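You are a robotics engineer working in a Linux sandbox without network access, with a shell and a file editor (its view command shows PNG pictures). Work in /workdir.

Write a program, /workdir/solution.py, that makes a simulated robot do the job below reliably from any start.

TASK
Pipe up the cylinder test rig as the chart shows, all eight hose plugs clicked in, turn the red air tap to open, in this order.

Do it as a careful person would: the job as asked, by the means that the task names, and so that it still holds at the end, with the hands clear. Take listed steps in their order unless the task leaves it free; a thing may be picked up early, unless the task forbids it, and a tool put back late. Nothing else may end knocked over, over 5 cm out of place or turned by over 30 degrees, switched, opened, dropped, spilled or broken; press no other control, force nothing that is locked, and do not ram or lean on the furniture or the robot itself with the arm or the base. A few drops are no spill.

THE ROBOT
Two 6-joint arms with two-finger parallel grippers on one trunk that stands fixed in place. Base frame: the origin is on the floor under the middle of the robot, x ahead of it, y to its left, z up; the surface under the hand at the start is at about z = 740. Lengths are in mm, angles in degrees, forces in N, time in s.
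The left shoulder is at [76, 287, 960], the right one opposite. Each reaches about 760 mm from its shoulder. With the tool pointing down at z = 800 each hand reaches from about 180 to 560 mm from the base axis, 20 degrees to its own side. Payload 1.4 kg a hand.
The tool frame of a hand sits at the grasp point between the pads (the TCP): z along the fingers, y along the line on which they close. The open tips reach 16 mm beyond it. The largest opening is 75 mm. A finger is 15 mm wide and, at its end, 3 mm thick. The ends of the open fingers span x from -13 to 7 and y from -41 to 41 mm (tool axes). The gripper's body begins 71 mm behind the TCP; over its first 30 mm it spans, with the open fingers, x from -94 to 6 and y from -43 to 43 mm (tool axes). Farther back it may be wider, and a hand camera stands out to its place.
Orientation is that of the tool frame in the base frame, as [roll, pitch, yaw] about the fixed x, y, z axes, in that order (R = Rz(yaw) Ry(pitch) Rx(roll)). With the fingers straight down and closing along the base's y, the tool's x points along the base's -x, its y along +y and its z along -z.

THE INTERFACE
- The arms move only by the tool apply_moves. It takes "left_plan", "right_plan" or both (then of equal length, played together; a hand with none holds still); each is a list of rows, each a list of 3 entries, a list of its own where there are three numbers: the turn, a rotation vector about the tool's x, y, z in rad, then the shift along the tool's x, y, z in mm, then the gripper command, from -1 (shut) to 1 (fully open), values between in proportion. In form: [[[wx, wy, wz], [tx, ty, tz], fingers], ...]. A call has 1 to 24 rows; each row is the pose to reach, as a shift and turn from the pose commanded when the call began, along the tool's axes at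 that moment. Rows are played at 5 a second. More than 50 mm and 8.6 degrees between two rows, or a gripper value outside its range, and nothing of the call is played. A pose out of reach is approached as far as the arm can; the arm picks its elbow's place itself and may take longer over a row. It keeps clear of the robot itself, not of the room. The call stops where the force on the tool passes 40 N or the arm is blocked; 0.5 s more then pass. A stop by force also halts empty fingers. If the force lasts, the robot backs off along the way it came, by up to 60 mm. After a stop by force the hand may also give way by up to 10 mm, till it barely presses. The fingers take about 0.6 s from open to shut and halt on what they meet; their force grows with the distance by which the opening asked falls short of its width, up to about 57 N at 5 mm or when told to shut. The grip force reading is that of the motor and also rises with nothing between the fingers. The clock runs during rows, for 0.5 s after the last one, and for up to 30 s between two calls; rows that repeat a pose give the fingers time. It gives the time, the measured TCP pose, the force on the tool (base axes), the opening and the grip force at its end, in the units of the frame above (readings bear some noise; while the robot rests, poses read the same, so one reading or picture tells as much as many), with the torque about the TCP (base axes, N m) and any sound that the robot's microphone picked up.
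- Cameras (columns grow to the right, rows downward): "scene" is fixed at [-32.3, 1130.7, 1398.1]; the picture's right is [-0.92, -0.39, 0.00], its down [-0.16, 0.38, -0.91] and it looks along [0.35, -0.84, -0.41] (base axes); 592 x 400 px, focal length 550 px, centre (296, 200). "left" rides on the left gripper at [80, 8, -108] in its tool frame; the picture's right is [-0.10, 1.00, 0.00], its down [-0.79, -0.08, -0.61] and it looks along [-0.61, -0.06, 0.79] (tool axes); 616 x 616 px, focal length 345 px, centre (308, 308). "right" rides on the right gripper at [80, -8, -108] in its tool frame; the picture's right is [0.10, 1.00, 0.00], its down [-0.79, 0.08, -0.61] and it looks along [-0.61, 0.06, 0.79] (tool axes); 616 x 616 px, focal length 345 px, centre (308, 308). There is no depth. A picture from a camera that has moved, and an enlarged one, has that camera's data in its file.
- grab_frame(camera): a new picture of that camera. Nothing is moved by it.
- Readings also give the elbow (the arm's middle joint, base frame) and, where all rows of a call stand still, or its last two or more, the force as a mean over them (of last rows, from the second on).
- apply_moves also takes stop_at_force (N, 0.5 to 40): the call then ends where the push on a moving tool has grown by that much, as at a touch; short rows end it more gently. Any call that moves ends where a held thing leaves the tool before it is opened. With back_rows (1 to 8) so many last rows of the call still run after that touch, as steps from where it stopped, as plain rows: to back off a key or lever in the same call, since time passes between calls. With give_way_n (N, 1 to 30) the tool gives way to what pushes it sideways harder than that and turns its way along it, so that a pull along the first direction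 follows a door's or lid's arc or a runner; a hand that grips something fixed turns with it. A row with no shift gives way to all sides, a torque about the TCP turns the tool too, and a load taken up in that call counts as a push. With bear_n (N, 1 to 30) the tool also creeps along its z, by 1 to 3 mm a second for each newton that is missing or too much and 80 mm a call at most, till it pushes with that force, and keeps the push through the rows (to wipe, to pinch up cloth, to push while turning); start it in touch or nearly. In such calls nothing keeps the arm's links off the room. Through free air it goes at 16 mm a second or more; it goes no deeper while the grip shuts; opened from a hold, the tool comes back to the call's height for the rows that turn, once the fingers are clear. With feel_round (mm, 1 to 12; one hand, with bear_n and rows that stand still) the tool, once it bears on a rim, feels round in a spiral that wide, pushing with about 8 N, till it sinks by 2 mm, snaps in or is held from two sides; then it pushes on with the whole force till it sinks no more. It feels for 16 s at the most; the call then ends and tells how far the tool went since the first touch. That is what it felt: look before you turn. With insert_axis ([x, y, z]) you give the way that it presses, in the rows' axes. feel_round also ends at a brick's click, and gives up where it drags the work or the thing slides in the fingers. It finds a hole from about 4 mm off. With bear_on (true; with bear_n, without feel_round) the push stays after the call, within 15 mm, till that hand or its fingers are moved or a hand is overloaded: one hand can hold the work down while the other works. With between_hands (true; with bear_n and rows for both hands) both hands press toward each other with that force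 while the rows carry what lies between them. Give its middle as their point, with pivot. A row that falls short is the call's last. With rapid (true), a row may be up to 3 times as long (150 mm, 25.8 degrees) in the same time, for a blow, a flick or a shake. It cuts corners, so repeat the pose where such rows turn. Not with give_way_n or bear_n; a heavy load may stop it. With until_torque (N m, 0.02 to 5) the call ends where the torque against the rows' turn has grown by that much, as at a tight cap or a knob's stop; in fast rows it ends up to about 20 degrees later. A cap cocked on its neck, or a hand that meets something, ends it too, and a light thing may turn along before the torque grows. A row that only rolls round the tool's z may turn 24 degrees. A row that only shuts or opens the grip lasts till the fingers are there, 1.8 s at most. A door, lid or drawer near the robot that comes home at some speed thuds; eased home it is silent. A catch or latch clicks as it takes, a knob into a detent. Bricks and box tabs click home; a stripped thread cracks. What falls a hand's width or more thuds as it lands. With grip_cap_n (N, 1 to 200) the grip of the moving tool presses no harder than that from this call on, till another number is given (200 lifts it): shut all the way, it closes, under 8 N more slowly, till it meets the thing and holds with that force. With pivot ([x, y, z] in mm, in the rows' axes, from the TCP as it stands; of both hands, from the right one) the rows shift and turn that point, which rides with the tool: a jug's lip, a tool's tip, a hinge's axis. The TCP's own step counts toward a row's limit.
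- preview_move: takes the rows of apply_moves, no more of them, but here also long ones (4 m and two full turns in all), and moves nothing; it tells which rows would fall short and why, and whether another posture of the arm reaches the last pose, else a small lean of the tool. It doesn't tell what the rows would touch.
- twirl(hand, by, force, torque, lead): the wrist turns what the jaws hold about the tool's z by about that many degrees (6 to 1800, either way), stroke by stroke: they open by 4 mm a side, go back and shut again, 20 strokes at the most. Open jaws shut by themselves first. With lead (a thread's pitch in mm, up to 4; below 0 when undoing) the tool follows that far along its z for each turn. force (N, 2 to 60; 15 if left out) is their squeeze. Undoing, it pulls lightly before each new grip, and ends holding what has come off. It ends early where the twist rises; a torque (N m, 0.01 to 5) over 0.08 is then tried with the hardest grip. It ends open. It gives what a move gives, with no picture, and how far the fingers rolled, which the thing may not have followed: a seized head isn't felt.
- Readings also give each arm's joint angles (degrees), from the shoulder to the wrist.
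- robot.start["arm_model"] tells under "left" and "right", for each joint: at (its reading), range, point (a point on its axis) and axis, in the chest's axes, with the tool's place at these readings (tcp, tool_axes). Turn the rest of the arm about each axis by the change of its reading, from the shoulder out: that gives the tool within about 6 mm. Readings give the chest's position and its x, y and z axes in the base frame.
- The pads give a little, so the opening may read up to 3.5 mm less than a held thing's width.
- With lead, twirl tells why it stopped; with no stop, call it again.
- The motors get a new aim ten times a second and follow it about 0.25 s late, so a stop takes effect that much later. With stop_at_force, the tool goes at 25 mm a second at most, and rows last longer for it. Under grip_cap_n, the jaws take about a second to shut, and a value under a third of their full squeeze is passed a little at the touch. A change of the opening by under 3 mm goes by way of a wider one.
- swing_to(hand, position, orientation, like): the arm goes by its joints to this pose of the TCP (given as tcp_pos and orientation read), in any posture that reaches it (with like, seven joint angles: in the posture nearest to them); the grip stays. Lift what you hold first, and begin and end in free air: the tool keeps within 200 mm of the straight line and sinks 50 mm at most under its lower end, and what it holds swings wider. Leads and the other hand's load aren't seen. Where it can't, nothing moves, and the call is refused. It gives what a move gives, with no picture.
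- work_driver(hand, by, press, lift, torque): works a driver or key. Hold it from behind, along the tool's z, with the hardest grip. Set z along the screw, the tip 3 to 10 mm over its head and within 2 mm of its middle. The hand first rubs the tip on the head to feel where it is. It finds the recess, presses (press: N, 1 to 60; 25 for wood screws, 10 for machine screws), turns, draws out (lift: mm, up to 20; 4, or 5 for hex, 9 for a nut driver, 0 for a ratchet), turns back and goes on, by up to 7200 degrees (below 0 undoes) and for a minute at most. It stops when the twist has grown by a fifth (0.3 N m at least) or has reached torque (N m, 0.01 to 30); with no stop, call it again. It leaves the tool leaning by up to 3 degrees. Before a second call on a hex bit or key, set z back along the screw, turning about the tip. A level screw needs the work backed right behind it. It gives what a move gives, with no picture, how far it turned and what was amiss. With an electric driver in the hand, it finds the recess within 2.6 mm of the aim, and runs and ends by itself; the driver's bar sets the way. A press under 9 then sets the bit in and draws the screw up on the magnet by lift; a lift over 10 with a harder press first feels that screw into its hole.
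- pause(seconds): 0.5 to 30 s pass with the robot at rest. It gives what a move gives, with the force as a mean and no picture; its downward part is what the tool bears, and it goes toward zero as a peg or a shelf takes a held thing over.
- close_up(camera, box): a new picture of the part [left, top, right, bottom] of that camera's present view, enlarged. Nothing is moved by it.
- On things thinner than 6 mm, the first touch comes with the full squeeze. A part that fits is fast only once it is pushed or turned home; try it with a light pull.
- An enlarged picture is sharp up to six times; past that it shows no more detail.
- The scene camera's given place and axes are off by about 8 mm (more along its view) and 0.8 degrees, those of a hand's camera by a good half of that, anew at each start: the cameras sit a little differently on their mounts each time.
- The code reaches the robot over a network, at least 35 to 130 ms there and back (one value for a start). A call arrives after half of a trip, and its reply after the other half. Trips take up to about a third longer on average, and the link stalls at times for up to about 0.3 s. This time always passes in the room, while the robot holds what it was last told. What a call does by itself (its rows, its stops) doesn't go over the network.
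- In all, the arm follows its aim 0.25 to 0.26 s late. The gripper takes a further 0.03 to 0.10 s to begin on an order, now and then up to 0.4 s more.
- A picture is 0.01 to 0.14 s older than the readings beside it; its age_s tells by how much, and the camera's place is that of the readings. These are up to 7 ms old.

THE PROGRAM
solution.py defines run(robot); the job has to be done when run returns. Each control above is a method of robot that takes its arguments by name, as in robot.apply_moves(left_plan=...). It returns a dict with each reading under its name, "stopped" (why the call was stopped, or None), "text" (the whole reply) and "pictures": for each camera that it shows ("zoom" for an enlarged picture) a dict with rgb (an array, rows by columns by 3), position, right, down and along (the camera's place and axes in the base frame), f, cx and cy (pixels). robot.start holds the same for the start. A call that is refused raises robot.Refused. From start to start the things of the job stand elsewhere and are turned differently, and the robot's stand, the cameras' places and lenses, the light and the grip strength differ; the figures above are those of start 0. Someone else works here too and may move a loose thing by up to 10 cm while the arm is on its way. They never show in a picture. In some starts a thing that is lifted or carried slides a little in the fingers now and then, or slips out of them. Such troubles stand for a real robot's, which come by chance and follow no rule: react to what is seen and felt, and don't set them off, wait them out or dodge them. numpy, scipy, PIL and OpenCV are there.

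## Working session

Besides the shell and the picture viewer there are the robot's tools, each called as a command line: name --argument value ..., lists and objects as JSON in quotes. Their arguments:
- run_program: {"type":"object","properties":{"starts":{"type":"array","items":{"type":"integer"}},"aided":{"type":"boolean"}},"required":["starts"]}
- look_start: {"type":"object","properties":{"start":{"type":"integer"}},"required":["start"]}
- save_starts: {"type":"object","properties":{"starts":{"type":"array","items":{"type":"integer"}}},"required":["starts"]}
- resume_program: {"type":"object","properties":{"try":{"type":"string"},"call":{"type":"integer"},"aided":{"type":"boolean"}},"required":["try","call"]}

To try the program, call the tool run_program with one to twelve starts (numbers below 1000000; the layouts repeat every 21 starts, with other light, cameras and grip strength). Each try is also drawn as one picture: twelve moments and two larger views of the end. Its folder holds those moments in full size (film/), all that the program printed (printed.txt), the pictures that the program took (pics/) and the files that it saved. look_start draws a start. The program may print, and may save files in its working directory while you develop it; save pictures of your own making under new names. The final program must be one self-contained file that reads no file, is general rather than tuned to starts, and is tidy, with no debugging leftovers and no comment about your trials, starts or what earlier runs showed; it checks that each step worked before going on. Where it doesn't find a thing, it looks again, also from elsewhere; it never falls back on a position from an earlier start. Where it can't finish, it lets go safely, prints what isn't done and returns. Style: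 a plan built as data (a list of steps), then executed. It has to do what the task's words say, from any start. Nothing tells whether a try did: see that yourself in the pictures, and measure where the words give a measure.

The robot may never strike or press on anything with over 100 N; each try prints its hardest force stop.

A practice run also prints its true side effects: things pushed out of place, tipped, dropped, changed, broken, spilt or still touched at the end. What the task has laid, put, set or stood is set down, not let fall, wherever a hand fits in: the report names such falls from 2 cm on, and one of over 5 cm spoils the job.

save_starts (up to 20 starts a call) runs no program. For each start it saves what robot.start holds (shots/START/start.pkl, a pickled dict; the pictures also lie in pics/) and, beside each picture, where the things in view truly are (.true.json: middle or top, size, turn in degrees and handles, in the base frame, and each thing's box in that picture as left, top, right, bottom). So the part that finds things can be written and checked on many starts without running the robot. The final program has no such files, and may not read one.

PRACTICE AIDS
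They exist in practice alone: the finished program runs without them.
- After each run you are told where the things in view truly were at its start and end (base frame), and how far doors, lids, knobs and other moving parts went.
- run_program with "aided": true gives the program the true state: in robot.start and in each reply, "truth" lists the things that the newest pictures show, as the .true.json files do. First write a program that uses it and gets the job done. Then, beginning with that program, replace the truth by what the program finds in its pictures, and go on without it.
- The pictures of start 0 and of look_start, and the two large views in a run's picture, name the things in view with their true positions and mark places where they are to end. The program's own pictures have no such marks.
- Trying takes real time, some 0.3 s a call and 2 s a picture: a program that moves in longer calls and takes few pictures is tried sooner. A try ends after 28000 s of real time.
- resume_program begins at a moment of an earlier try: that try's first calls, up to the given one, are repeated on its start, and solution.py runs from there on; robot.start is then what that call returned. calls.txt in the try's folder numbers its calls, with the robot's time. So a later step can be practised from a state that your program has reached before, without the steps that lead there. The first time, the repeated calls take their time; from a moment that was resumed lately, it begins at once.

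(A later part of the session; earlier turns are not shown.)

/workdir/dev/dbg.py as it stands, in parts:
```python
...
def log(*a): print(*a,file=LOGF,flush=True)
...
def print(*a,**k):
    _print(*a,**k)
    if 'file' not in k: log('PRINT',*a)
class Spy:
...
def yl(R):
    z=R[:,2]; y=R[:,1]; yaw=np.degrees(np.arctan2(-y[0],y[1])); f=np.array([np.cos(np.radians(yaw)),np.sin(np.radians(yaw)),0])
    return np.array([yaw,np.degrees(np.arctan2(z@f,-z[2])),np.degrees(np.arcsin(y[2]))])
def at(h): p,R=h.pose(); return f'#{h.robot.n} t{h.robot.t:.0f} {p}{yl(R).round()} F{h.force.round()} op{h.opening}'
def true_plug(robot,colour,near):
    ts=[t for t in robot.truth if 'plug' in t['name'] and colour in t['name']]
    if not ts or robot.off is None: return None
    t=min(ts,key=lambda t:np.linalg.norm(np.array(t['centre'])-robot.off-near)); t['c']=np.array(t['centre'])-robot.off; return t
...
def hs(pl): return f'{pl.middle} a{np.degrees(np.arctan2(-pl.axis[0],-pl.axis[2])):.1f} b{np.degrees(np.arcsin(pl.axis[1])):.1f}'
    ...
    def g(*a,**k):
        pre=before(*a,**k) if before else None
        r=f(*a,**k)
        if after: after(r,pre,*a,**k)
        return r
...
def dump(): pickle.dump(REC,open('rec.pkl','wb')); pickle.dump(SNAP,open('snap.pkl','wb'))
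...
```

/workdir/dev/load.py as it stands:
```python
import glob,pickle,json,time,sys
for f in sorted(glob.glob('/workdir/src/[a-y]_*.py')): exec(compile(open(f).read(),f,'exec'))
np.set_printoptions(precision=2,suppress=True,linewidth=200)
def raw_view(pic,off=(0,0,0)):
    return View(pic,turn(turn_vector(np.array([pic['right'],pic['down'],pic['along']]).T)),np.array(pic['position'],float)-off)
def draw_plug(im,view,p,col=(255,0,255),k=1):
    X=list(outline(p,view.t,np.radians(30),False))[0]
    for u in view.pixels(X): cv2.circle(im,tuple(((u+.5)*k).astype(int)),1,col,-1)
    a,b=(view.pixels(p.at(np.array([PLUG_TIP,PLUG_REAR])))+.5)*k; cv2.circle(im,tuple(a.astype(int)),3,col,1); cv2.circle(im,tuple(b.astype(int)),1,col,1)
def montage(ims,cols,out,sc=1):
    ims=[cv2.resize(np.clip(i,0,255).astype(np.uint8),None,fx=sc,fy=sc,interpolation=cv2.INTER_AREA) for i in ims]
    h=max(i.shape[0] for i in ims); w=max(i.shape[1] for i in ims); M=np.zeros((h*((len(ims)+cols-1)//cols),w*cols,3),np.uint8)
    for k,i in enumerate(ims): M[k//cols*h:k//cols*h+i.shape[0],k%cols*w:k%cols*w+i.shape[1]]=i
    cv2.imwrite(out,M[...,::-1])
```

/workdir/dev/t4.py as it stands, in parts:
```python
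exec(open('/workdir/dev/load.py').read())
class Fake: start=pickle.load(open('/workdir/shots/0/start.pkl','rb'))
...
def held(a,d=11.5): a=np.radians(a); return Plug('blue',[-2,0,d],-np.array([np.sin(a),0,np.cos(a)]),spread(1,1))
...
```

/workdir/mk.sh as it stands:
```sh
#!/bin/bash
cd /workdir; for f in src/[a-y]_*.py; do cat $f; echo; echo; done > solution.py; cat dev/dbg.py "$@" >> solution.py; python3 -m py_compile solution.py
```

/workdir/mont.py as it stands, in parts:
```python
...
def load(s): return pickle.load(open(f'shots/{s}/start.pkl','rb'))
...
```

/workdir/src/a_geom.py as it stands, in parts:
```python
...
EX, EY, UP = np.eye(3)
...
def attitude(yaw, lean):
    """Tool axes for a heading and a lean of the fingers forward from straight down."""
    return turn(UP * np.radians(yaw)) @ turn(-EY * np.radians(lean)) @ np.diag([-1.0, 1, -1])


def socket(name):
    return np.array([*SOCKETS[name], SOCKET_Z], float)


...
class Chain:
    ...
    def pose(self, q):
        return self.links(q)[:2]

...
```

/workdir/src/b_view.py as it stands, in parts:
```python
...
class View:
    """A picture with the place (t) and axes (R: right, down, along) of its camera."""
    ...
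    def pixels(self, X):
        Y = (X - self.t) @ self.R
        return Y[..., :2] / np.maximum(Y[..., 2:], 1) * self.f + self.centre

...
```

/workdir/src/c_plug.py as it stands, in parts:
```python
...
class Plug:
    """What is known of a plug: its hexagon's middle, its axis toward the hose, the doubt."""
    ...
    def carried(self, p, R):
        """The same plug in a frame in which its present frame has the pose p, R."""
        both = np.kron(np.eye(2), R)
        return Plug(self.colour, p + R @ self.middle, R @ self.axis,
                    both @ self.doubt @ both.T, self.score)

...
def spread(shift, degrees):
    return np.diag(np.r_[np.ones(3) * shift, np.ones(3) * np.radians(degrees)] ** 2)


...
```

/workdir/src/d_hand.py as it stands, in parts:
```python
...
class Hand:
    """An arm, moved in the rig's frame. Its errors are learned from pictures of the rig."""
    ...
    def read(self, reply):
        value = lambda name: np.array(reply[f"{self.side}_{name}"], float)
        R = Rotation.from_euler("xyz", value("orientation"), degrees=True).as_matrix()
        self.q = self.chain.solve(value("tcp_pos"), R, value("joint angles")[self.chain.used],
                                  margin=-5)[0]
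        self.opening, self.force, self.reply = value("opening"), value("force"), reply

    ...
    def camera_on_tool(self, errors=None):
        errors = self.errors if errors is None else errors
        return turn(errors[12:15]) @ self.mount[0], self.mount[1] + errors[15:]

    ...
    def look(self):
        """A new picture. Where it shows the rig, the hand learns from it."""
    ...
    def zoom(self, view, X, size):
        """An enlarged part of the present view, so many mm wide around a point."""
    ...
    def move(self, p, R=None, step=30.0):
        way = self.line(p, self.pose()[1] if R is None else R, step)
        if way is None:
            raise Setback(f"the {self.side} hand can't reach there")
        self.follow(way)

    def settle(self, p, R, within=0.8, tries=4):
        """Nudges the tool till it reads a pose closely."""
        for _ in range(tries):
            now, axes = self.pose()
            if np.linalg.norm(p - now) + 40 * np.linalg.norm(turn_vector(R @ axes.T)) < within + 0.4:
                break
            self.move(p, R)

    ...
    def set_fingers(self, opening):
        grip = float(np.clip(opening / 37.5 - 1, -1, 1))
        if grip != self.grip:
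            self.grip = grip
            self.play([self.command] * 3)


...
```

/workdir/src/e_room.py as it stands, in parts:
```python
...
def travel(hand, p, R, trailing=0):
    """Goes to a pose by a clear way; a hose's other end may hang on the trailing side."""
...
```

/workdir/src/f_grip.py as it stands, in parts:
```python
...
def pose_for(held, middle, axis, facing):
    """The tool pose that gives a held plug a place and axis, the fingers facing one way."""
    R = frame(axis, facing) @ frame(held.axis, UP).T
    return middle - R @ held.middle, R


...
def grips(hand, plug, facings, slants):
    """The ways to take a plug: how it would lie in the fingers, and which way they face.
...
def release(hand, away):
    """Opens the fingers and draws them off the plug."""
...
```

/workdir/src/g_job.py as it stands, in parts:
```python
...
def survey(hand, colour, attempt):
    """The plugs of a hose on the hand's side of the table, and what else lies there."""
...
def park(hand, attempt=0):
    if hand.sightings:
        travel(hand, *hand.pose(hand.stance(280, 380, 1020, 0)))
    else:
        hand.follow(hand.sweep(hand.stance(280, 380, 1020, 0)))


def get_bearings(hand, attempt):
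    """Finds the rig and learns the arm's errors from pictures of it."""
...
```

run_program --starts '[0]' --aided true

```text
start 0: the program ran to its end; ended at 173 s after 142 calls; force stops 0; side effects: none; picture: runs/014_start0/film.png
truly, at the start (base frame, mm): yellow air hose middle [432.0, 359.0, 744.0]; yellow hose plug middle [346.0, 400.0, 748.0], turned 81.0 degrees; yellow hose plug middle [337.0, 347.0, 748.0], turned 81.0 degrees; blue air hose middle [396.0, 261.0, 744.0]; blue hose plug middle [305.0, 291.0, 748.0], turned 88.0 degrees; blue hose plug middle [303.0, 237.0, 748.0], turned 88.0 degrees; yellow air hose middle [396.0, -195.0, 744.0]; yellow hose plug middle [318.0, -139.0, 748.0], turned 71.0 degrees; yellow hose plug middle [300.0, -190.0, 748.0], turned 71.0 degrees; blue air hose middle [554.0, -289.0, 744.0]; blue hose plug middle [477.0, -233.0, 748.0], turned 71.0 degrees; blue hose plug middle [459.0, -284.0, 748.0], turned 70.0 degrees; red air tap middle [516.0, -55.0, 796.0], turned to 0.0 degrees (shut 0.0, open -90.0); valve bonnet middle [331.0, -422.0, 767.0], turned 90.0 degrees; valve bonnet middle [394.0, -420.0, 767.0], turned 85.0 degrees
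truly, at the end (base frame, mm): yellow air hose middle [432.0, 359.0, 744.0]; yellow hose plug middle [346.0, 400.0, 748.0], turned 81.0 degrees; yellow hose plug middle [337.0, 347.0, 748.0], turned 81.0 degrees; blue air hose middle [409.0, 72.0, 802.0]; blue hose plug middle [478.0, 130.0, 766.0], turned -1.0 degrees; blue hose plug middle [416.0, 156.0, 760.0], turned -9.0 degrees; yellow air hose middle [396.0, -195.0, 744.0]; yellow hose plug middle [318.0, -139.0, 748.0], turned 71.0 degrees; yellow hose plug middle [300.0, -190.0, 748.0], turned 71.0 degrees; blue air hose middle [554.0, -289.0, 744.0]; blue hose plug middle [477.0, -233.0, 748.0], turned 71.0 degrees; blue hose plug middle [459.0, -284.0, 748.0], turned 70.0 degrees; red air tap middle [516.0, -55.0, 796.0], turned to 0.0 degrees (shut 0.0, open -90.0); valve bonnet middle [331.0, -422.0, 767.0], turned 90.0 degrees; valve bonnet middle [394.0, -420.0, 767.0], turned 85.0 degrees; valve body middle [330.0, -487.0, 764.0], turned -83.0 degrees
truly, parts that move: red air tap turns from 0 (shut) to -90 (open) degrees: 0 at the start, 0 to 0 on the way, 0 at the end
blue hose into A: the blue plug doesn't click into A
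blue hose into A: the blue hose lies out of reach
blue hose into A: the blue hose lies out of reach
blue hose into A: the blue hose lies out of reach
Not done: blue hose into A; blue hose into 2; yellow hose into B; yellow hose into 1; make room; find the rig; yellow hose into D; yellow hose into 3; blue hose into C; blue hose into 4; open the air tap; take the hand clear
```

```bash
cd /workdir && cat > lg.sh <<'E'
#!/bin/bash
# usage: lg.sh [run-dir-prefix] [from-pattern] [to-pattern]
d=$(ls -d /workdir/runs/${1}* | tail -1); sed -n "/${2:-.}/,/${3:-^END}/p" $d/log.txt | sed "s/array//g;s/np.float64//g;s/'//g;s/  */ /g;s/\[ /[/g;s/\. / /g;s/\.\]/]/g" | cut -c1-${W:-260}; echo $d
E
./lg.sh 014
```

```text
STEP make room right #0 t0
STEP find the rig left #1 t3
 travel #4 t7 [-122.8 122 970.6][-20 10 -0] F[-4 2 -2] op75.2 cpu0.1
 travel #6 t10 [-171.7 104.4 867.9][-0 45 -0] F[2 -3 -1] op75.2 cpu0.1
 travel #8 t14 [-123.9 190.6 867.9][-60 45 0] F[2 -1 -1] op75.2 cpu0.3
 travel #10 t16 [-109.4 154.8 938.9][-55 15 -0] F[-5 4 -2] op75.2 cpu0.1
 travel #12 t19 [-185.3 153.5 867.9][-25 50 -0] F[2 -0 -2] op75.2 cpu0.2
STEP blue hose into A left #13 t19
 travel #14 t23 [-223.6 376.3 1002.3][4 -7 1] F[-2 -1 -1] op75.2 cpu0.1
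 travel #16 t26 [-217.3 375.7 999.3][3 21 -1] F[3 -1 3] op75.2 cpu0.1
 survey [[-216.7 346.4 747.7] az-1 t87 s0.82 d[-2.7 0.4 -0.3] Ty88t90, [-218.4 292.6 748 ] az-1 t88 s0.80 d[-2.4 0.6 -0 ] Ty88t90]
 travel #19 t30 [-192 345.3 800.8][-1 -25 0] F[-4 -0 2] op33.6 cpu0.2
 loose #21 agree 57 [[-216 345.4 747.9] az-2 t83 s0.83 d[-2 -0.6 -0.1] Ty88t90]
 settle [-2.1 0.2 -1.1] [2.1 0.2 1.1] [-2.5 0.1 -0.7] [-0.8 0.7 -0.6]
 took #28 t39 [-209.5 344.5 758.9][-2 -20 0] F[2 0 2] op12.8 [-1.3 0 10.6] a63.2 b0.0
 travel #30 t46 [-97 276.7 910.9][-65 63 0] F[-1 0 2] op12.8 cpu0.3
 heldfit [[-3.8 -0.5 13.3] a62.0 b0.9 s0.85 [1.0, 0.72]]
 held #34 t49 [-78.5 239.1 851.8][-65 63 -0] F[-0 1 1] op12.8 [-2.9 -0.3 12.2] a62.9 b0.2 | [-73.6 227.9 844.4] az85 t0 s0.00 d[1.4 -4.1 1.4] Ty25t8
 press A False [-0.6 -0.3 3.7] (1,-1,-0.4|5) (-1,-0,4.5|-2)
 heldfit [[-3.7 -0.5 13.2] a61.8 b0.8 s0.83 [0.99, 0.71]]
 held #42 t57 [-76 240.5 857.3][-65 63 1] F[0 0 -3] op12.8 [-3.2 -0.4 12.6] a62.7 b0.3 | [-70.8 228.8 850 ] az164 t1 s0.00 d[1.2 -5.2 1 ] Ty25t8
 press A False [1 -2.6 3.5] (3,-3,-0.7|7) (0,-3,4.8|-3)
 heldfit [[-3.7 -0.5 13.1] a62.2 b0.9 s0.83 [0.99, 0.7]]
 held #49 t64 [-79.3 240.3 855.7][-65 63 0] F[2 -1 -4] op12.8 [-3.3 -0.4 12.7] a62.6 b0.4 | [-74.3 228.5 848.3] az57 t0 s0.00 d[1.7 -3.5 1.3] Ty25t8
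 press A False [-1.2 1.8 4.5] (0,1,-1.0|6) (-3,1,4.2|-3)
 heldfit [[-3.6 -0.5 13 ] a62.0 b0.6 s0.83 [0.99, 0.7]]
 held #58 t74 [-77.1 242.8 855.2][-65 63 1] F[0 -0 -2] op12.8 [-3.4 -0.4 12.8] a62.6 b0.4 | [-72 230.8 847.9] az-180 t0 s0.00 d[2 -5.2 0.9] Ty25t8
 press A False [3.2 1 4.2] (5,1,-1.1|6) (-1,0,4.2|-3)
 heldfit [[-3.6 -0.5 13 ] a62.1 b0.6 s0.83 [0.99, 0.7]]
 held #66 t82 [-77.2 242.2 857.1][-65 63 1] F[0 0 -2] op12.8 [-3.4 -0.4 12.8] a62.5 b0.4 | [-72 230.3 849.8] az176 t1 s0.00 d[1 -5.7 0.8] Ty25t8
 press A False [-2.6 -1.4 3.3] (-2,-1,-1.2|6) (-3,-3,6.3|-4)
 heldfit [[-3.7 -0.5 13.1] a61.9 b0.4 s0.82 [1.0, 0.68]]
 held #74 t90 [-77.9 243.7 855 ][-65 63 1] F[-0 -1 -2] op12.8 [-3.5 -0.5 12.9] a62.5 b0.4 | [-72.7 231.8 847.7] az180 t1 s0.00 d[2.3 -3.2 0.7] Ty25t8
 press A False [1.9 -4.8 4.1] (2,-6,-3.8|4) (2,-5,-5.9|6) (1,-6,-8.7|9) (1,-5,-9.7|15) (0,-5,-11.3|17) (-0,-6,-12.3|20) (-2,-6,-14.2|20) (-4,-5,-16.7|22) (-5,-5,-19.6|24) (-6,-5,-20.5|26) (3,-7,-8.5|0) (3,-8,-7.7|-6) (3,-8,-6.9|-8) (2,-5,-6.7|-12)
 heldfit [[-3.2 -0.4 12.7] a60.0 b0.3 s0.85 [1.0, 0.73]]
 held #93 t110 [-81 243.6 866.3][-65 64 -0] F[2 -1 -4] op12.8 [-3.4 -0.4 12.8] a62.2 b0.4 | [-75.9 231.4 859.2] az100 t2 s0.00 d[2.1 -3.6 1.2] Ty25t5
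 press A False [-1.3 4.5 4.5] (-6,7,-12.3|3) (-5,6,-13.8|11) (-5,6,-14.8|13) (-6,6,-15.2|15) (-7,6,-15.9|17) (-7,6,-16.6|20) (-7,6,-17.2|22) (-8,6,-18.0|24) (-11,6,-20.6|24) (-12,7,-23.3|25) (-2,5,-11.7|1) (1,5,-7.0|-3) (10,-2,8.3|-2) (-4,4,5.5|-4)
PRINT blue hose into A: the blue plug doesnt click into A
 released #114 t134 [-101.6 299.7 888.5][-65 62 2] F[0 -1 -2] op34.0
 travel #115 t139 [-219.4 307.6 998.2][3 -7 2] F[0 -1 -2] op34.0 cpu0.1
 travel #118 t144 [-218.6 309.6 999.2][4 20 -0] F[2 1 1] op75.2 cpu0.2
 survey [[-94.1 209.9 748.3] az-106 t91 s0.67 d[8.9 -1.1 -11.7] Ty-9t76, [-24.2 179.5 748.2] az-86 t89 s0.53 d[16.8 -5.5 -17.8] Ty-1t51]
PRINT blue hose into A: the blue hose lies out of reach
 released #123 t150 [-242 308.1 1063.3][4 20 0] F[-2 0 -4] op34.4
 travel #124 t152 [-220.5 426.5 1001 ][4 -7 0] F[-3 -1 -2] op34.4 cpu0.1
 travel #127 t156 [-217.5 425.5 1000.2][4 21 -1] F[2 0 2] op75.2 cpu0.1
 survey [[-32.3 175.3 748.1] az-91 t92 s0.73 d[8.7 -9.7 -17.9] Ty-1t51, [-95.1 205.5 748.6] az-101 t86 s0.66 d[7.9 -5.5 -11.4] Ty-9t76]
PRINT blue hose into A: the blue hose lies out of reach
 released #132 t161 [-242.8 426.1 1065 ][3 21 -2] F[-1 -1 -4] op34.4
 travel #133 t163 [-219.9 376.3 1001.7][4 -7 1] F[-3 -1 -2] op34.4 cpu0.1
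 travel #136 t167 [-217.9 376.3 998.4][4 20 -1] F[-0 -0 0] op75.2 cpu0.1
 survey [[-94.1 206.9 748 ] az-100 t87 s0.69 d[8.9 -4.1 -12 ] Ty-9t76, [-22.9 179.4 748 ] az-81 t90 s0.57 d[18.1 -5.6 -18 ] Ty-1t51]
PRINT blue hose into A: the blue hose lies out of reach
 released #141 t172 [-242.8 376.4 1063.2][4 20 -1] F[1 -1 -2] op34.4
PRINT Not done: blue hose into A; blue hose into 2; yellow hose into B; yellow hose into 1; make room; find the rig; yellow hose into D; yellow hose into 3; blue hose into C; blue hose into 4; open the air tap; take the hand clear
END 142 172.5
/workdir/runs/014_start0
```

```bash
cd /workdir && python3 - <<'E'
import pickle,cv2,numpy as np
R=pickle.load(open('runs/014_start0/rec.pkl','rb')); print(len(R),R[0]['rgb'].shape,R[0]['picture']['f'],R[0]['true'])
a=R[0]['rgb'][...,::-1]; b=cv2.imread('runs/014_start0/pics/021_zoom.png'); c=cv2.imread('runs/012_start0/pics/135_zoom.png')
cv2.imwrite('view/a.png',np.hstack([cv2.resize(i,(616,616)) for i in (a,b,c)]))
E
```

```text
7 (616, 616, 3) 1073.8 (array([ 4.29572061,  0.17027056, 11.05963776]), 8, array([-8.93193243e-01, -6.03367870e-04, -4.49672622e-01]))[ WARN:0@0.012] global loadsave.cpp:275 findDecoder imread_('runs/014_start0/pics/021_zoom.png'): can't open/read file: check file path/integrity
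Traceback (most recent call last):
  File "<stdin>", line 4, in <module>
cv2.error: OpenCV(4.12.0) /io/opencv/modules/imgproc/src/resize.cpp:4208: error: (-215:Assertion failed) !ssize.empty() in function 'resize'
```

View /workdir/view/a.png

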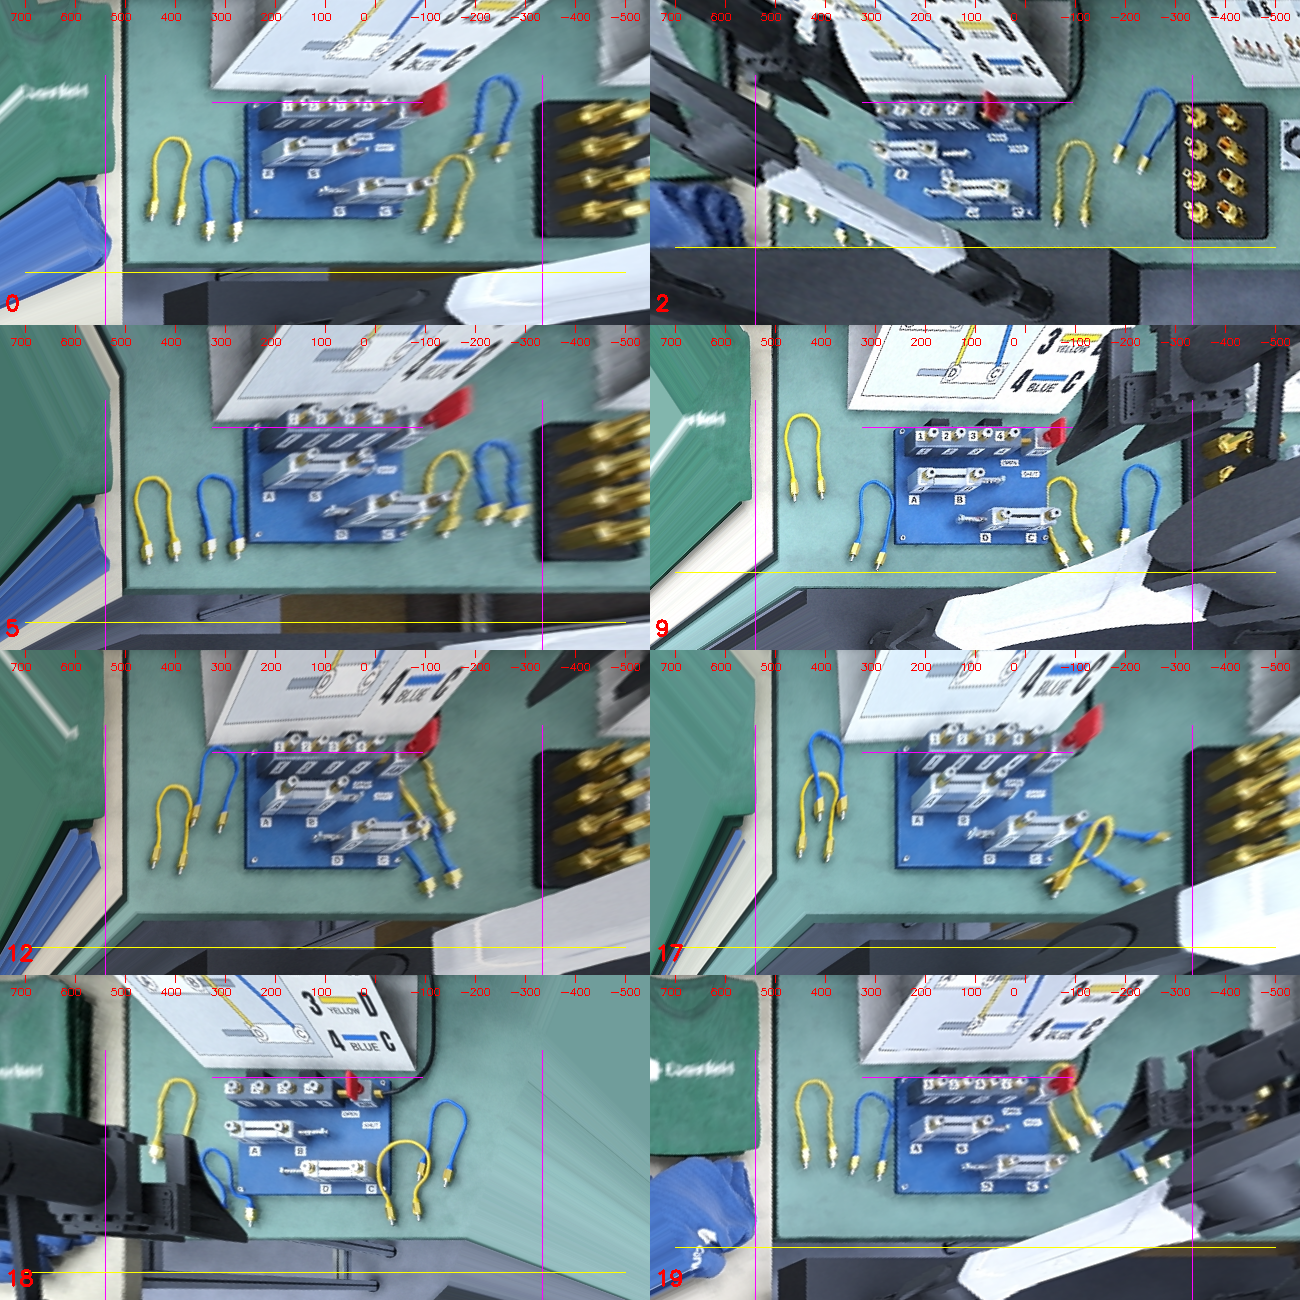

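```bash
cd /workdir && ls runs/014_start0/pics | grep zoom.png | head -3; python3 - <<'E'
import pickle,cv2,numpy as np,glob
R=pickle.load(open('runs/014_start0/rec.pkl','rb'))
a=R[0]['rgb'][...,::-1]; b=cv2.imread(sorted(glob.glob('runs/014_start0/pics/*zoom.png'))[0]); c=cv2.imread('runs/012_start0/pics/135_zoom.png')
cv2.imwrite('view/c.png',np.hstack([cv2.resize(i,(616,616)) for i in (a,b,c)]))
E
```

```text
025_zoom.png
041_zoom.png
051_zoom.png
```

View /workdir/view/c.png

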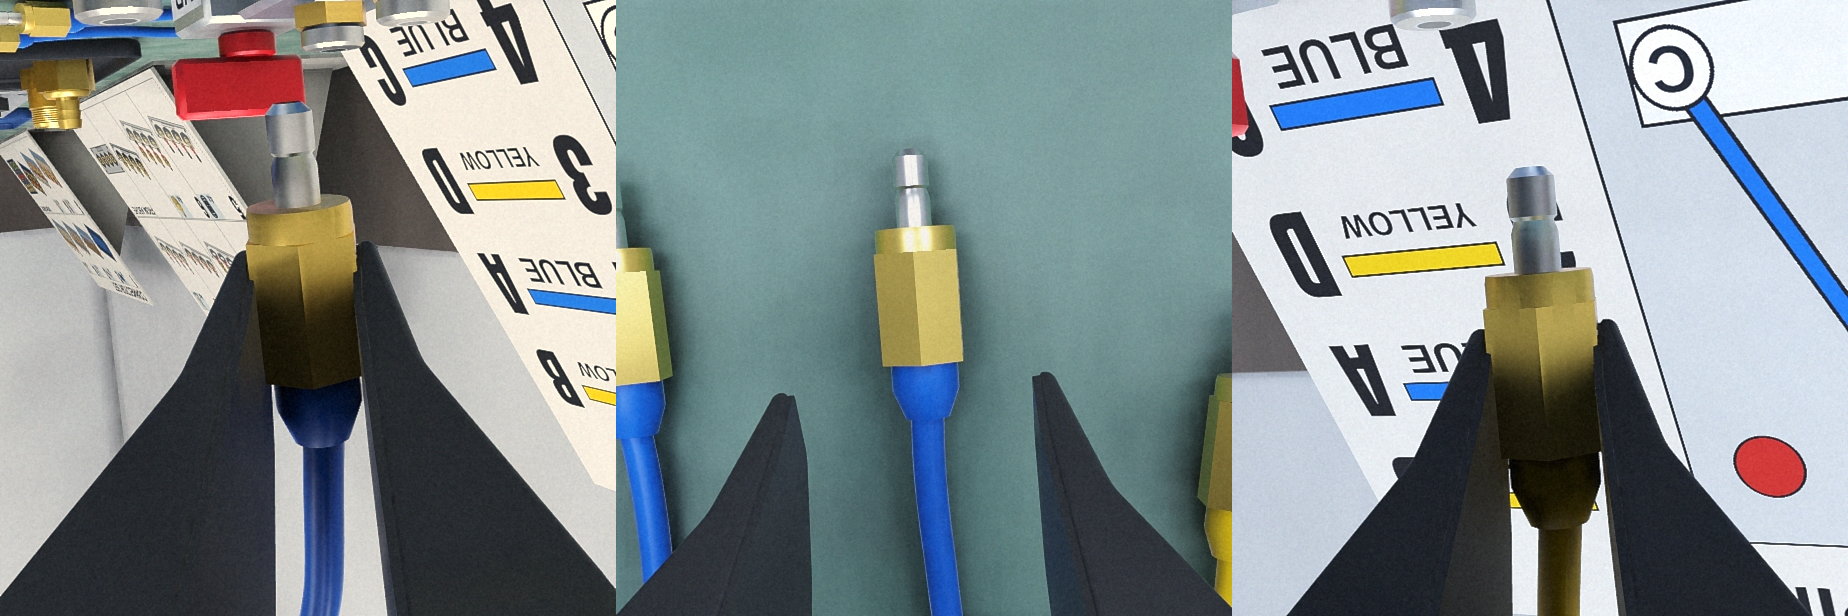

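```bash
cd /workdir && grep -h -A12 '"name": ".* hose plug"' /dev/null; python3 - <<'E'
import json,glob
for s in range(20):
    o=set()
    for f in glob.glob(f'shots/{s}/pics/*.true.json'):
        for t in json.load(open(f))['things']:
            if 'plug' in t['name'] and t['tilt']!=90: o.add((t['name'][0],tuple(t['centre']),t['tilt']))
    if o: print(s,o)
E
cat > dev/e10.py <<'E'
DATA=[]
def truep(robot,colour,near):
    t=true_plug(robot,colour,near); a=np.radians(t['yaw']-90); ax=np.array([np.cos(a),np.sin(a),0]); return Plug(colour,t['c']+4.5*ax,ax,spread(1,1))
def keep(kind,z,colour,c,axis,**k):
    pic={a:b for a,b in z.picture.items() if a!='rgb'}
    DATA.append(dict(kind=kind,picture=pic,rgb=z.rgb.clip(0,255).astype(np.uint8),R=z.R,t=z.t,colour=colour,c=c,axis=axis,**k))
def run(robot):
    robot=Spy(robot); L,Rt=Hand(robot,'left'),Hand(robot,'right'); T0=list(robot.truth)
    try:
      for h,o in ((L,Rt),(Rt,L))[:1]:
        park(o); get_bearings(h,0); survey(h,'blue',0)
        for colour,slants in (('blue',(58,70,85)),('yellow',(63,77,98))):
            plugs,_=survey(h,colour,0); near=plugs[0].middle
            for sl in slants:
                pl=truep(robot,colour,near); g=next(grips(h,pl,[-UP],(sl,sl+8,sl+16,sl+30)),None)
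                if not g: log('no grip',sl); continue
                p,R=pose_for(g[0],pl.middle,pl.axis,-UP); h.set_fingers(34); travel(h,p-45*R[:,2],R); v=h.look(); z=h.zoom(v,pl.middle,110); pl=truep(robot,colour,near); keep('lying',z,colour,pl.at(-4.5),pl.axis)
                p,R=pose_for(g[0],pl.middle,pl.axis,-UP); h.move(p-15*R[:,2],R,step=10); h.move(p,R,step=5); h.settle(p,R,tries=2); h.set_fingers(0); p,R=h.pose(); log('picked',at(h))
                h.move(p+60*UP); held=pl.carried(-R.T@p,R.T)
                for port,yaw,lean in (('A',-65,40),('A',-20,48)):
                    Rr=attitude(yaw,lean); travel(h,socket(port)+[-45,70,95],Rr); v=h.look(); p2,R2=h.pose(); z=h.zoom(v,p2+R2@held.middle,85); z.R,z.t=h.camera_on_tool(); h.look()
                    t=true_plug(robot,colour,p2); p2,R2=h.pose(); al=np.radians(yl(R2)[1]+t['tilt']); keep('held',z,colour,R2.T@(t['c']-p2),-np.array([np.sin(al),0,np.cos(al)]),picked=(held.middle,held.axis))
                    log('held',colour,DATA[-1]['c'],np.degrees(al).round(1),'picked',held.at(-4.5),hs(held),v.agreeing)
                travel(h,p+50*UP,R); h.move(p,R,step=8); release(h,-R[:,2]); h.look(); near=pl.middle
    except Exception: log(traceback.format_exc())
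    finally: pickle.dump(DATA,open('data.pkl','wb')); log('END')
E
./mk.sh dev/e10.py
```

```text
1 {('y', (379.0, 342.0, 749.0), 87)}
3 {('b', (454.0, 296.0, 749.0), 87)}
4 {('y', (362.0, 281.0, 748.0), 91)}
6 {('b', (435.0, 327.0, 749.0), 87)}
7 {('y', (369.0, 234.0, 748.0), 88)}
12 {('y', (453.0, -85.0, 748.0), 87)}
17 {('b', (490.0, 414.0, 749.0), 87), ('y', (337.0, -55.0, 748.0), 87), ('y', (355.0, -40.0, 749.0), 97), ('b', (338.0, -200.0, 748.0), 88)}
18 {('y', (340.0, -142.0, 748.0), 89)}
```

run_program --starts '[0,7,13]' --aided true

```text
start 0: the program ran to its end; ended at 199 s after 158 calls; force stops 0; side effects: none; picture: runs/015_start0/film.png
truly, at the start (base frame, mm): yellow air hose middle [432.0, 359.0, 744.0]; yellow hose plug middle [346.0, 400.0, 748.0], turned 81.0 degrees; yellow hose plug middle [337.0, 347.0, 748.0], turned 81.0 degrees; blue air hose middle [396.0, 261.0, 744.0]; blue hose plug middle [305.0, 291.0, 748.0], turned 88.0 degrees; blue hose plug middle [303.0, 237.0, 748.0], turned 88.0 degrees; yellow air hose middle [396.0, -195.0, 744.0]; yellow hose plug middle [318.0, -139.0, 748.0], turned 71.0 degrees; yellow hose plug middle [300.0, -190.0, 748.0], turned 71.0 degrees; blue air hose middle [554.0, -289.0, 744.0]; blue hose plug middle [477.0, -233.0, 748.0], turned 71.0 degrees; blue hose plug middle [459.0, -284.0, 748.0], turned 70.0 degrees; red air tap middle [516.0, -55.0, 796.0], turned to 0.0 degrees (shut 0.0, open -90.0); valve bonnet middle [331.0, -422.0, 767.0], turned 90.0 degrees; valve bonnet middle [394.0, -420.0, 767.0], turned 85.0 degrees
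truly, at the end (base frame, mm): yellow air hose middle [449.0, 347.0, 757.0]; yellow hose plug middle [348.0, 400.0, 747.0], turned 78.0 degrees; yellow hose plug middle [385.0, 256.0, 750.0], turned 120.0 degrees; blue air hose middle [400.0, 201.0, 772.0]; blue hose plug middle [418.0, 304.0, 749.0], turned 14.0 degrees; blue hose plug middle [306.0, 247.0, 748.0], turned 49.0 degrees; yellow air hose middle [396.0, -195.0, 744.0]; yellow hose plug middle [318.0, -139.0, 748.0], turned 71.0 degrees; yellow hose plug middle [300.0, -190.0, 748.0], turned 71.0 degrees; blue air hose middle [554.0, -289.0, 744.0]; blue hose plug middle [477.0, -233.0, 748.0], turned 71.0 degrees; blue hose plug middle [459.0, -284.0, 748.0], turned 70.0 degrees; red air tap middle [516.0, -55.0, 796.0], turned to 0.0 degrees (shut 0.0, open -90.0); valve bonnet middle [331.0, -422.0, 767.0], turned 90.0 degrees; blue t-shirt middle [268.0, 653.0, 766.0], its own corners (two of the hem, then the upper outer ends) [[379.0, 600.0, 742.0], [258.0, 577.0, 742.0], [361.0, 723.0, 751.0], [355.0, 525.0, 741.0]], the middle of its top edge [167.0, 619.0, 743.0], 17% lying open; valve bonnet middle [394.0, -420.0, 767.0], turned 85.0 degrees
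truly, parts that move: red air tap turns from 0 (shut) to -90 (open) degrees: 0 at the start, 0 to 0 on the way, 0 at the end

start 7: the program ran to its end; ended at 215 s after 162 calls; force stops 0; side effects: none; picture: runs/015_start7/film.png
truly, at the start (base frame, mm): yellow air hose middle [461.0, 260.0, 745.0]; yellow hose plug middle [370.0, 290.0, 748.0], turned 89.0 degrees; yellow hose plug middle [369.0, 234.0, 748.0], turned 89.0 degrees; blue air hose middle [346.0, 225.0, 744.0]; blue hose plug middle [251.0, 225.0, 748.0], turned 106.0 degrees; blue hose plug middle [265.0, 174.0, 748.0], turned 106.0 degrees; yellow air hose middle [389.0, -242.0, 744.0]; yellow hose plug middle [298.0, -215.0, 748.0], turned 90.0 degrees; yellow hose plug middle [298.0, -269.0, 748.0], turned 90.0 degrees; blue air hose middle [423.0, -395.0, 744.0]; blue hose plug middle [328.0, -384.0, 748.0], turned 100.0 degrees; blue hose plug middle [338.0, -437.0, 748.0], turned 100.0 degrees; red air tap middle [466.0, -155.0, 796.0], turned to 0.0 degrees (shut 0.0, open -90.0); blue t-shirt middle [218.0, 553.0, 766.0], its own corners (two of the hem, then the upper outer ends) [[329.0, 500.0, 742.0], [208.0, 477.0, 742.0], [311.0, 623.0, 751.0], [305.0, 425.0, 741.0]], the middle of its top edge [117.0, 519.0, 743.0], 17% lying open; valve bonnet middle [344.0, -520.0, 767.0], turned 85.0 degrees; valve bonnet middle [281.0, -522.0, 767.0], turned 90.0 degrees
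truly, at the end (base frame, mm): yellow air hose middle [476.0, 201.0, 744.0]; yellow hose plug middle [393.0, 162.0, 748.0], turned 131.0 degrees; yellow hose plug middle [410.0, 135.0, 748.0], turned 120.0 degrees; blue air hose middle [364.0, 217.0, 745.0]; blue hose plug middle [251.0, 221.0, 748.0], turned 103.0 degrees; blue hose plug middle [344.0, 108.0, 758.0], turned 154.0 degrees; yellow air hose middle [389.0, -242.0, 744.0]; yellow hose plug middle [298.0, -215.0, 748.0], turned 90.0 degrees; yellow hose plug middle [298.0, -269.0, 748.0], turned 90.0 degrees; blue air hose middle [423.0, -395.0, 744.0]; blue hose plug middle [328.0, -384.0, 748.0], turned 100.0 degrees; blue hose plug middle [338.0, -437.0, 748.0], turned 100.0 degrees; red air tap middle [466.0, -155.0, 796.0], turned to 0.0 degrees (shut 0.0, open -90.0); piping chart middle [640.0, -43.0, 873.0], turned -91.0 degrees; valve bonnet middle [281.0, -522.0, 767.0], turned 90.0 degrees; valve bonnet middle [344.0, -520.0, 767.0], turned 85.0 degrees
truly, parts that move: red air tap turns from 0 (shut) to -90 (open) degrees: 0 at the start, 0 to 0 on the way, 0 at the end

start 13: the program ran to its end; ended at 133 s after 99 calls; force stops 0; side effects: none; picture: runs/015_start13/film.png
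truly, at the start (base frame, mm): yellow air hose middle [427.0, 269.0, 744.0]; yellow hose plug middle [333.0, 284.0, 748.0], turned 97.0 degrees; yellow hose plug middle [340.0, 231.0, 748.0], turned 97.0 degrees; blue air hose middle [503.0, 150.0, 744.0]; blue hose plug middle [419.0, 193.0, 748.0], turned 77.0 degrees; blue hose plug middle [407.0, 141.0, 748.0], turned 77.0 degrees; yellow air hose middle [434.0, -285.0, 744.0]; yellow hose plug middle [353.0, -234.0, 748.0], turned 74.0 degrees; yellow hose plug middle [338.0, -286.0, 748.0], turned 74.0 degrees; blue air hose middle [501.0, -393.0, 744.0]; blue hose plug middle [416.0, -351.0, 748.0], turned 80.0 degrees; blue hose plug middle [407.0, -404.0, 748.0], turned 80.0 degrees; red air tap middle [516.0, -155.0, 796.0], turned to 0.0 degrees (shut 0.0, open -90.0); blue t-shirt middle [268.0, 553.0, 766.0], its own corners (two of the hem, then the upper outer ends) [[379.0, 500.0, 742.0], [258.0, 477.0, 742.0], [361.0, 623.0, 751.0], [355.0, 425.0, 741.0]], the middle of its top edge [167.0, 519.0, 743.0], 17% lying open; folded green t-shirt middle [578.0, 541.0, 769.0], turned -89.0 degrees; valve bonnet middle [331.0, -522.0, 767.0], turned 90.0 degrees
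truly, at the end (base frame, mm): yellow air hose middle [426.0, 272.0, 744.0]; yellow hose plug middle [332.0, 282.0, 748.0], turned 101.0 degrees; yellow hose plug middle [340.0, 231.0, 748.0], turned 98.0 degrees; blue air hose middle [498.0, 134.0, 749.0]; blue hose plug middle [417.0, 184.0, 748.0], turned 72.0 degrees; blue hose plug middle [401.0, 123.0, 749.0], turned 78.0 degrees; yellow air hose middle [434.0, -285.0, 744.0]; yellow hose plug middle [353.0, -234.0, 748.0], turned 74.0 degrees; yellow hose plug middle [338.0, -286.0, 748.0], turned 74.0 degrees; blue air hose middle [501.0, -393.0, 744.0]; blue hose plug middle [416.0, -351.0, 748.0], turned 80.0 degrees; blue hose plug middle [407.0, -404.0, 748.0], turned 80.0 degrees; red air tap middle [516.0, -155.0, 796.0], turned to 0.0 degrees (shut 0.0, open -90.0); blue t-shirt middle [268.0, 553.0, 766.0], its own corners (two of the hem, then the upper outer ends) [[379.0, 500.0, 742.0], [258.0, 477.0, 742.0], [361.0, 623.0, 751.0], [355.0, 425.0, 741.0]], the middle of its top edge [167.0, 519.0, 743.0], 17% lying open; valve bonnet middle [331.0, -522.0, 767.0], turned 90.0 degrees; valve bonnet middle [394.0, -520.0, 767.0], turned 85.0 degrees
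truly, parts that move: red air tap turns from 0 (shut) to -90 (open) degrees: 0 at the start, 0 to 0 on the way, 0 at the end
```

```bash
cd /workdir && for s in 0 7 13; do grep -E '^(held|no grip|Trace|Setback|   #)' runs/015_start$s/log.txt | sed 's/  */ /g' | cut -c1-170; done
```

```text
held blue [ 4.3 -1.1 13.1] 67.2 picked [ 2.5 0.6 13.5] [-1.6 0.6 11.7] a66.0 b0.0 252
held blue [ 4.8 0.5 13.1] 66.6 picked [ 2.5 0.6 13.5] [-1.6 0.6 11.7] a66.0 b0.0 245
held blue [ 7.2 -0.4 14.6] 57.4 picked [ 2.4 0. 13.6] [-1.8 0. 12. ] a70.3 b0.1 262
held blue [ 6.8 0.2 13.6] 57.7 picked [ 2.4 0. 13.6] [-1.8 0. 12. ] a70.3 b0.1 250
held blue [ 4.6 -0.5 11.8] 78.3 picked [ 1.9 -0.4 11.1] [-2.6 -0.4 10.7] a84.8 b-0.1 265
held blue [ 4.8 0.6 11.4] 78.6 picked [ 1.9 -0.4 11.1] [-2.6 -0.4 10.7] a84.8 b-0.1 244
held yellow [ 3.7 0.6 11.6] 63.9 picked [ 1.4 -1.9 13.3] [-2.6 -1.9 11.2] a62.7 b0.3 277
held yellow [ 4.2 0.5 11.7] 63.4 picked [ 1.4 -1.9 13.3] [-2.6 -1.9 11.2] a62.7 b0.3 223
held yellow [ 6. 0.4 12.2] 78.4 picked [ 2.7 -0.2 12.8] [-1.7 -0.2 11.8] a77.1 b0.0 267
held yellow [ 6. 0.4 13.1] 78.2 picked [ 2.7 -0.2 12.8] [-1.7 -0.2 11.8] a77.1 b0.0 239
held yellow [ 8.3 0.1 15.4] 99.5 picked [ 6.4 -0.8 15.4] [ 1.9 -0.8 16.1] a98.2 b-0.1 255
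held yellow [ 8.2 -0. 15.4] 99.0 picked [ 6.4 -0.8 15.4] [ 1.9 -0.8 16.1] a98.2 b-0.1 220
held blue [ 7.4 0.5 15.2] 58.7 picked [ 1.9 -0.6 15.6] [-1.9 -0.6 13.2] a58.4 b0.3 248
held blue [ 8.2 0.1 14.9] 59.5 picked [ 1.9 -0.6 15.6] [-1.9 -0.6 13.2] a58.4 b0.3 203
held blue [ 4.9 0.2 11.7] 70.0 picked [ 2. 0.1 12.4] [-2.2 0. 10.9] a69.7 b-0.3 248
held blue [ 5.7 -0.1 11.4] 70.1 picked [ 2. 0.1 12.4] [-2.2 0. 10.9] a69.7 b-0.3 192
held blue [ 4.5 1. 12.2] 85.6 picked [ 2.1 -0.7 12.9] [-2.4 -0.6 12.5] a85.2 b0.1 245
held blue [ 4.5 -0.1 11.8] 85.6 picked [ 2.1 -0.7 12.9] [-2.4 -0.6 12.5] a85.2 b0.1 203
held yellow [ 4.4 0.5 12.1] 62.8 picked [ 2.1 0.3 12.7] [-1.9 0.3 10.7] a62.7 b-0.2 246
held yellow [ 4.7 0.6 11.8] 63.7 picked [ 2.1 0.3 12.7] [-1.9 0.3 10.7] a62.7 b-0.2 219
held yellow [ 2.7 0.3 13. ] 76.8 picked [ 1.4 0.3 12.6] [-3. 0.4 11.6] a76.6 b0.2 250
held yellow [ 3. 0.2 13.5] 77.6 picked [ 1.4 0.3 12.6] [-3. 0.4 11.6] a76.6 b0.2 224
held yellow [ 1.6 -1. 12.2] 97.8 picked [ 2.3 -0.2 12.4] [-2.1 -0.3 13. ] a98.0 b-0.3 248
held yellow [ 2.6 0.7 13. ] 98.8 picked [ 2.3 -0.2 12.4] [-2.1 -0.3 13. ] a98.0 b-0.3 218
held blue [ 4. -0.7 10.7] 75.1 picked [ 2.5 -0.4 12.6] [-1.8 -0.4 11.4] a74.1 b0.2 259
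held blue [ 3.8 0.4 10.7] 75.6 picked [ 2.5 -0.4 12.6] [-1.8 -0.4 11.4] a74.1 b0.2 214
held blue [ 2.6 -0.1 11.3] 77.3 picked [ 0.5 -0.2 10.2] [-3.9 -0.2 9.2] a77.6 b0.2 270
held blue [ 3.1 -0.1 10.7] 77.4 picked [ 0.5 -0.2 10.2] [-3.9 -0.2 9.2] a77.6 b0.2 220
held blue [ 2.7 -0.9 10. ] 86.6 picked [ 0.7 0. 10.4] [-3.7 0. 10. ] a84.7 b-0.1 262
held blue [ 2.5 0.7 10.4] 86.3 picked [ 0.7 0. 10.4] [-3.7 0. 10. ] a84.7 b-0.1 240
 # 99 apply_moves STOP: stopped in row 1 (left hand): the held thing left the tool; the commanded pose is now the measured one {}
Traceback (most recent call last):
```

```bash
cd /workdir && cat > dev/t5.py <<'E'
exec(open('/workdir/dev/load.py').read())
D=[d for s in (0,7,13) for d in pickle.load(open(f'/workdir/runs/015_start{s}/data.pkl','rb'))]
def dview(d): return View({**d['picture'],'rgb':d['rgb'].astype(np.float32)},d['R'],d['t'])
def dtrue(d): return Plug(d['colour'],d['c']+4.5*d['axis'],d['axis'],spread(1,1))
H=[d for d in D if d['kind']=='held']; LY=[d for d in D if d['kind']=='lying']
alpha=lambda ax:np.degrees(np.arctan2(-ax[0],-ax[2]))
if len(sys.argv)>1 and sys.argv[1]=='show':
    ims=[]
    for i in (2,12,6,14,8,16,10,25):
        d=H[i]; v=dview(d); p=dtrue(d); c=v.pixels(p.at(-4.)).astype(int); im=(255*(d['rgb']/255)**.6).astype(np.uint8)
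        im=np.pad(im,((100,100),(100,100),(0,0)))[c[1]-120:c[1]+330,c[0]+10:c[0]+190].copy(); cv2.putText(im,'%.0f'%alpha(p.axis),(2,15),0,.6,(255,0,0),2); ims.append(im)
    montage([cv2.resize(i,None,fx=1.4,fy=1.4,interpolation=cv2.INTER_CUBIC) for i in ims],8,'/workdir/view/a.png')
E
python3 dev/t5.py show
```

```text
(no output)
```

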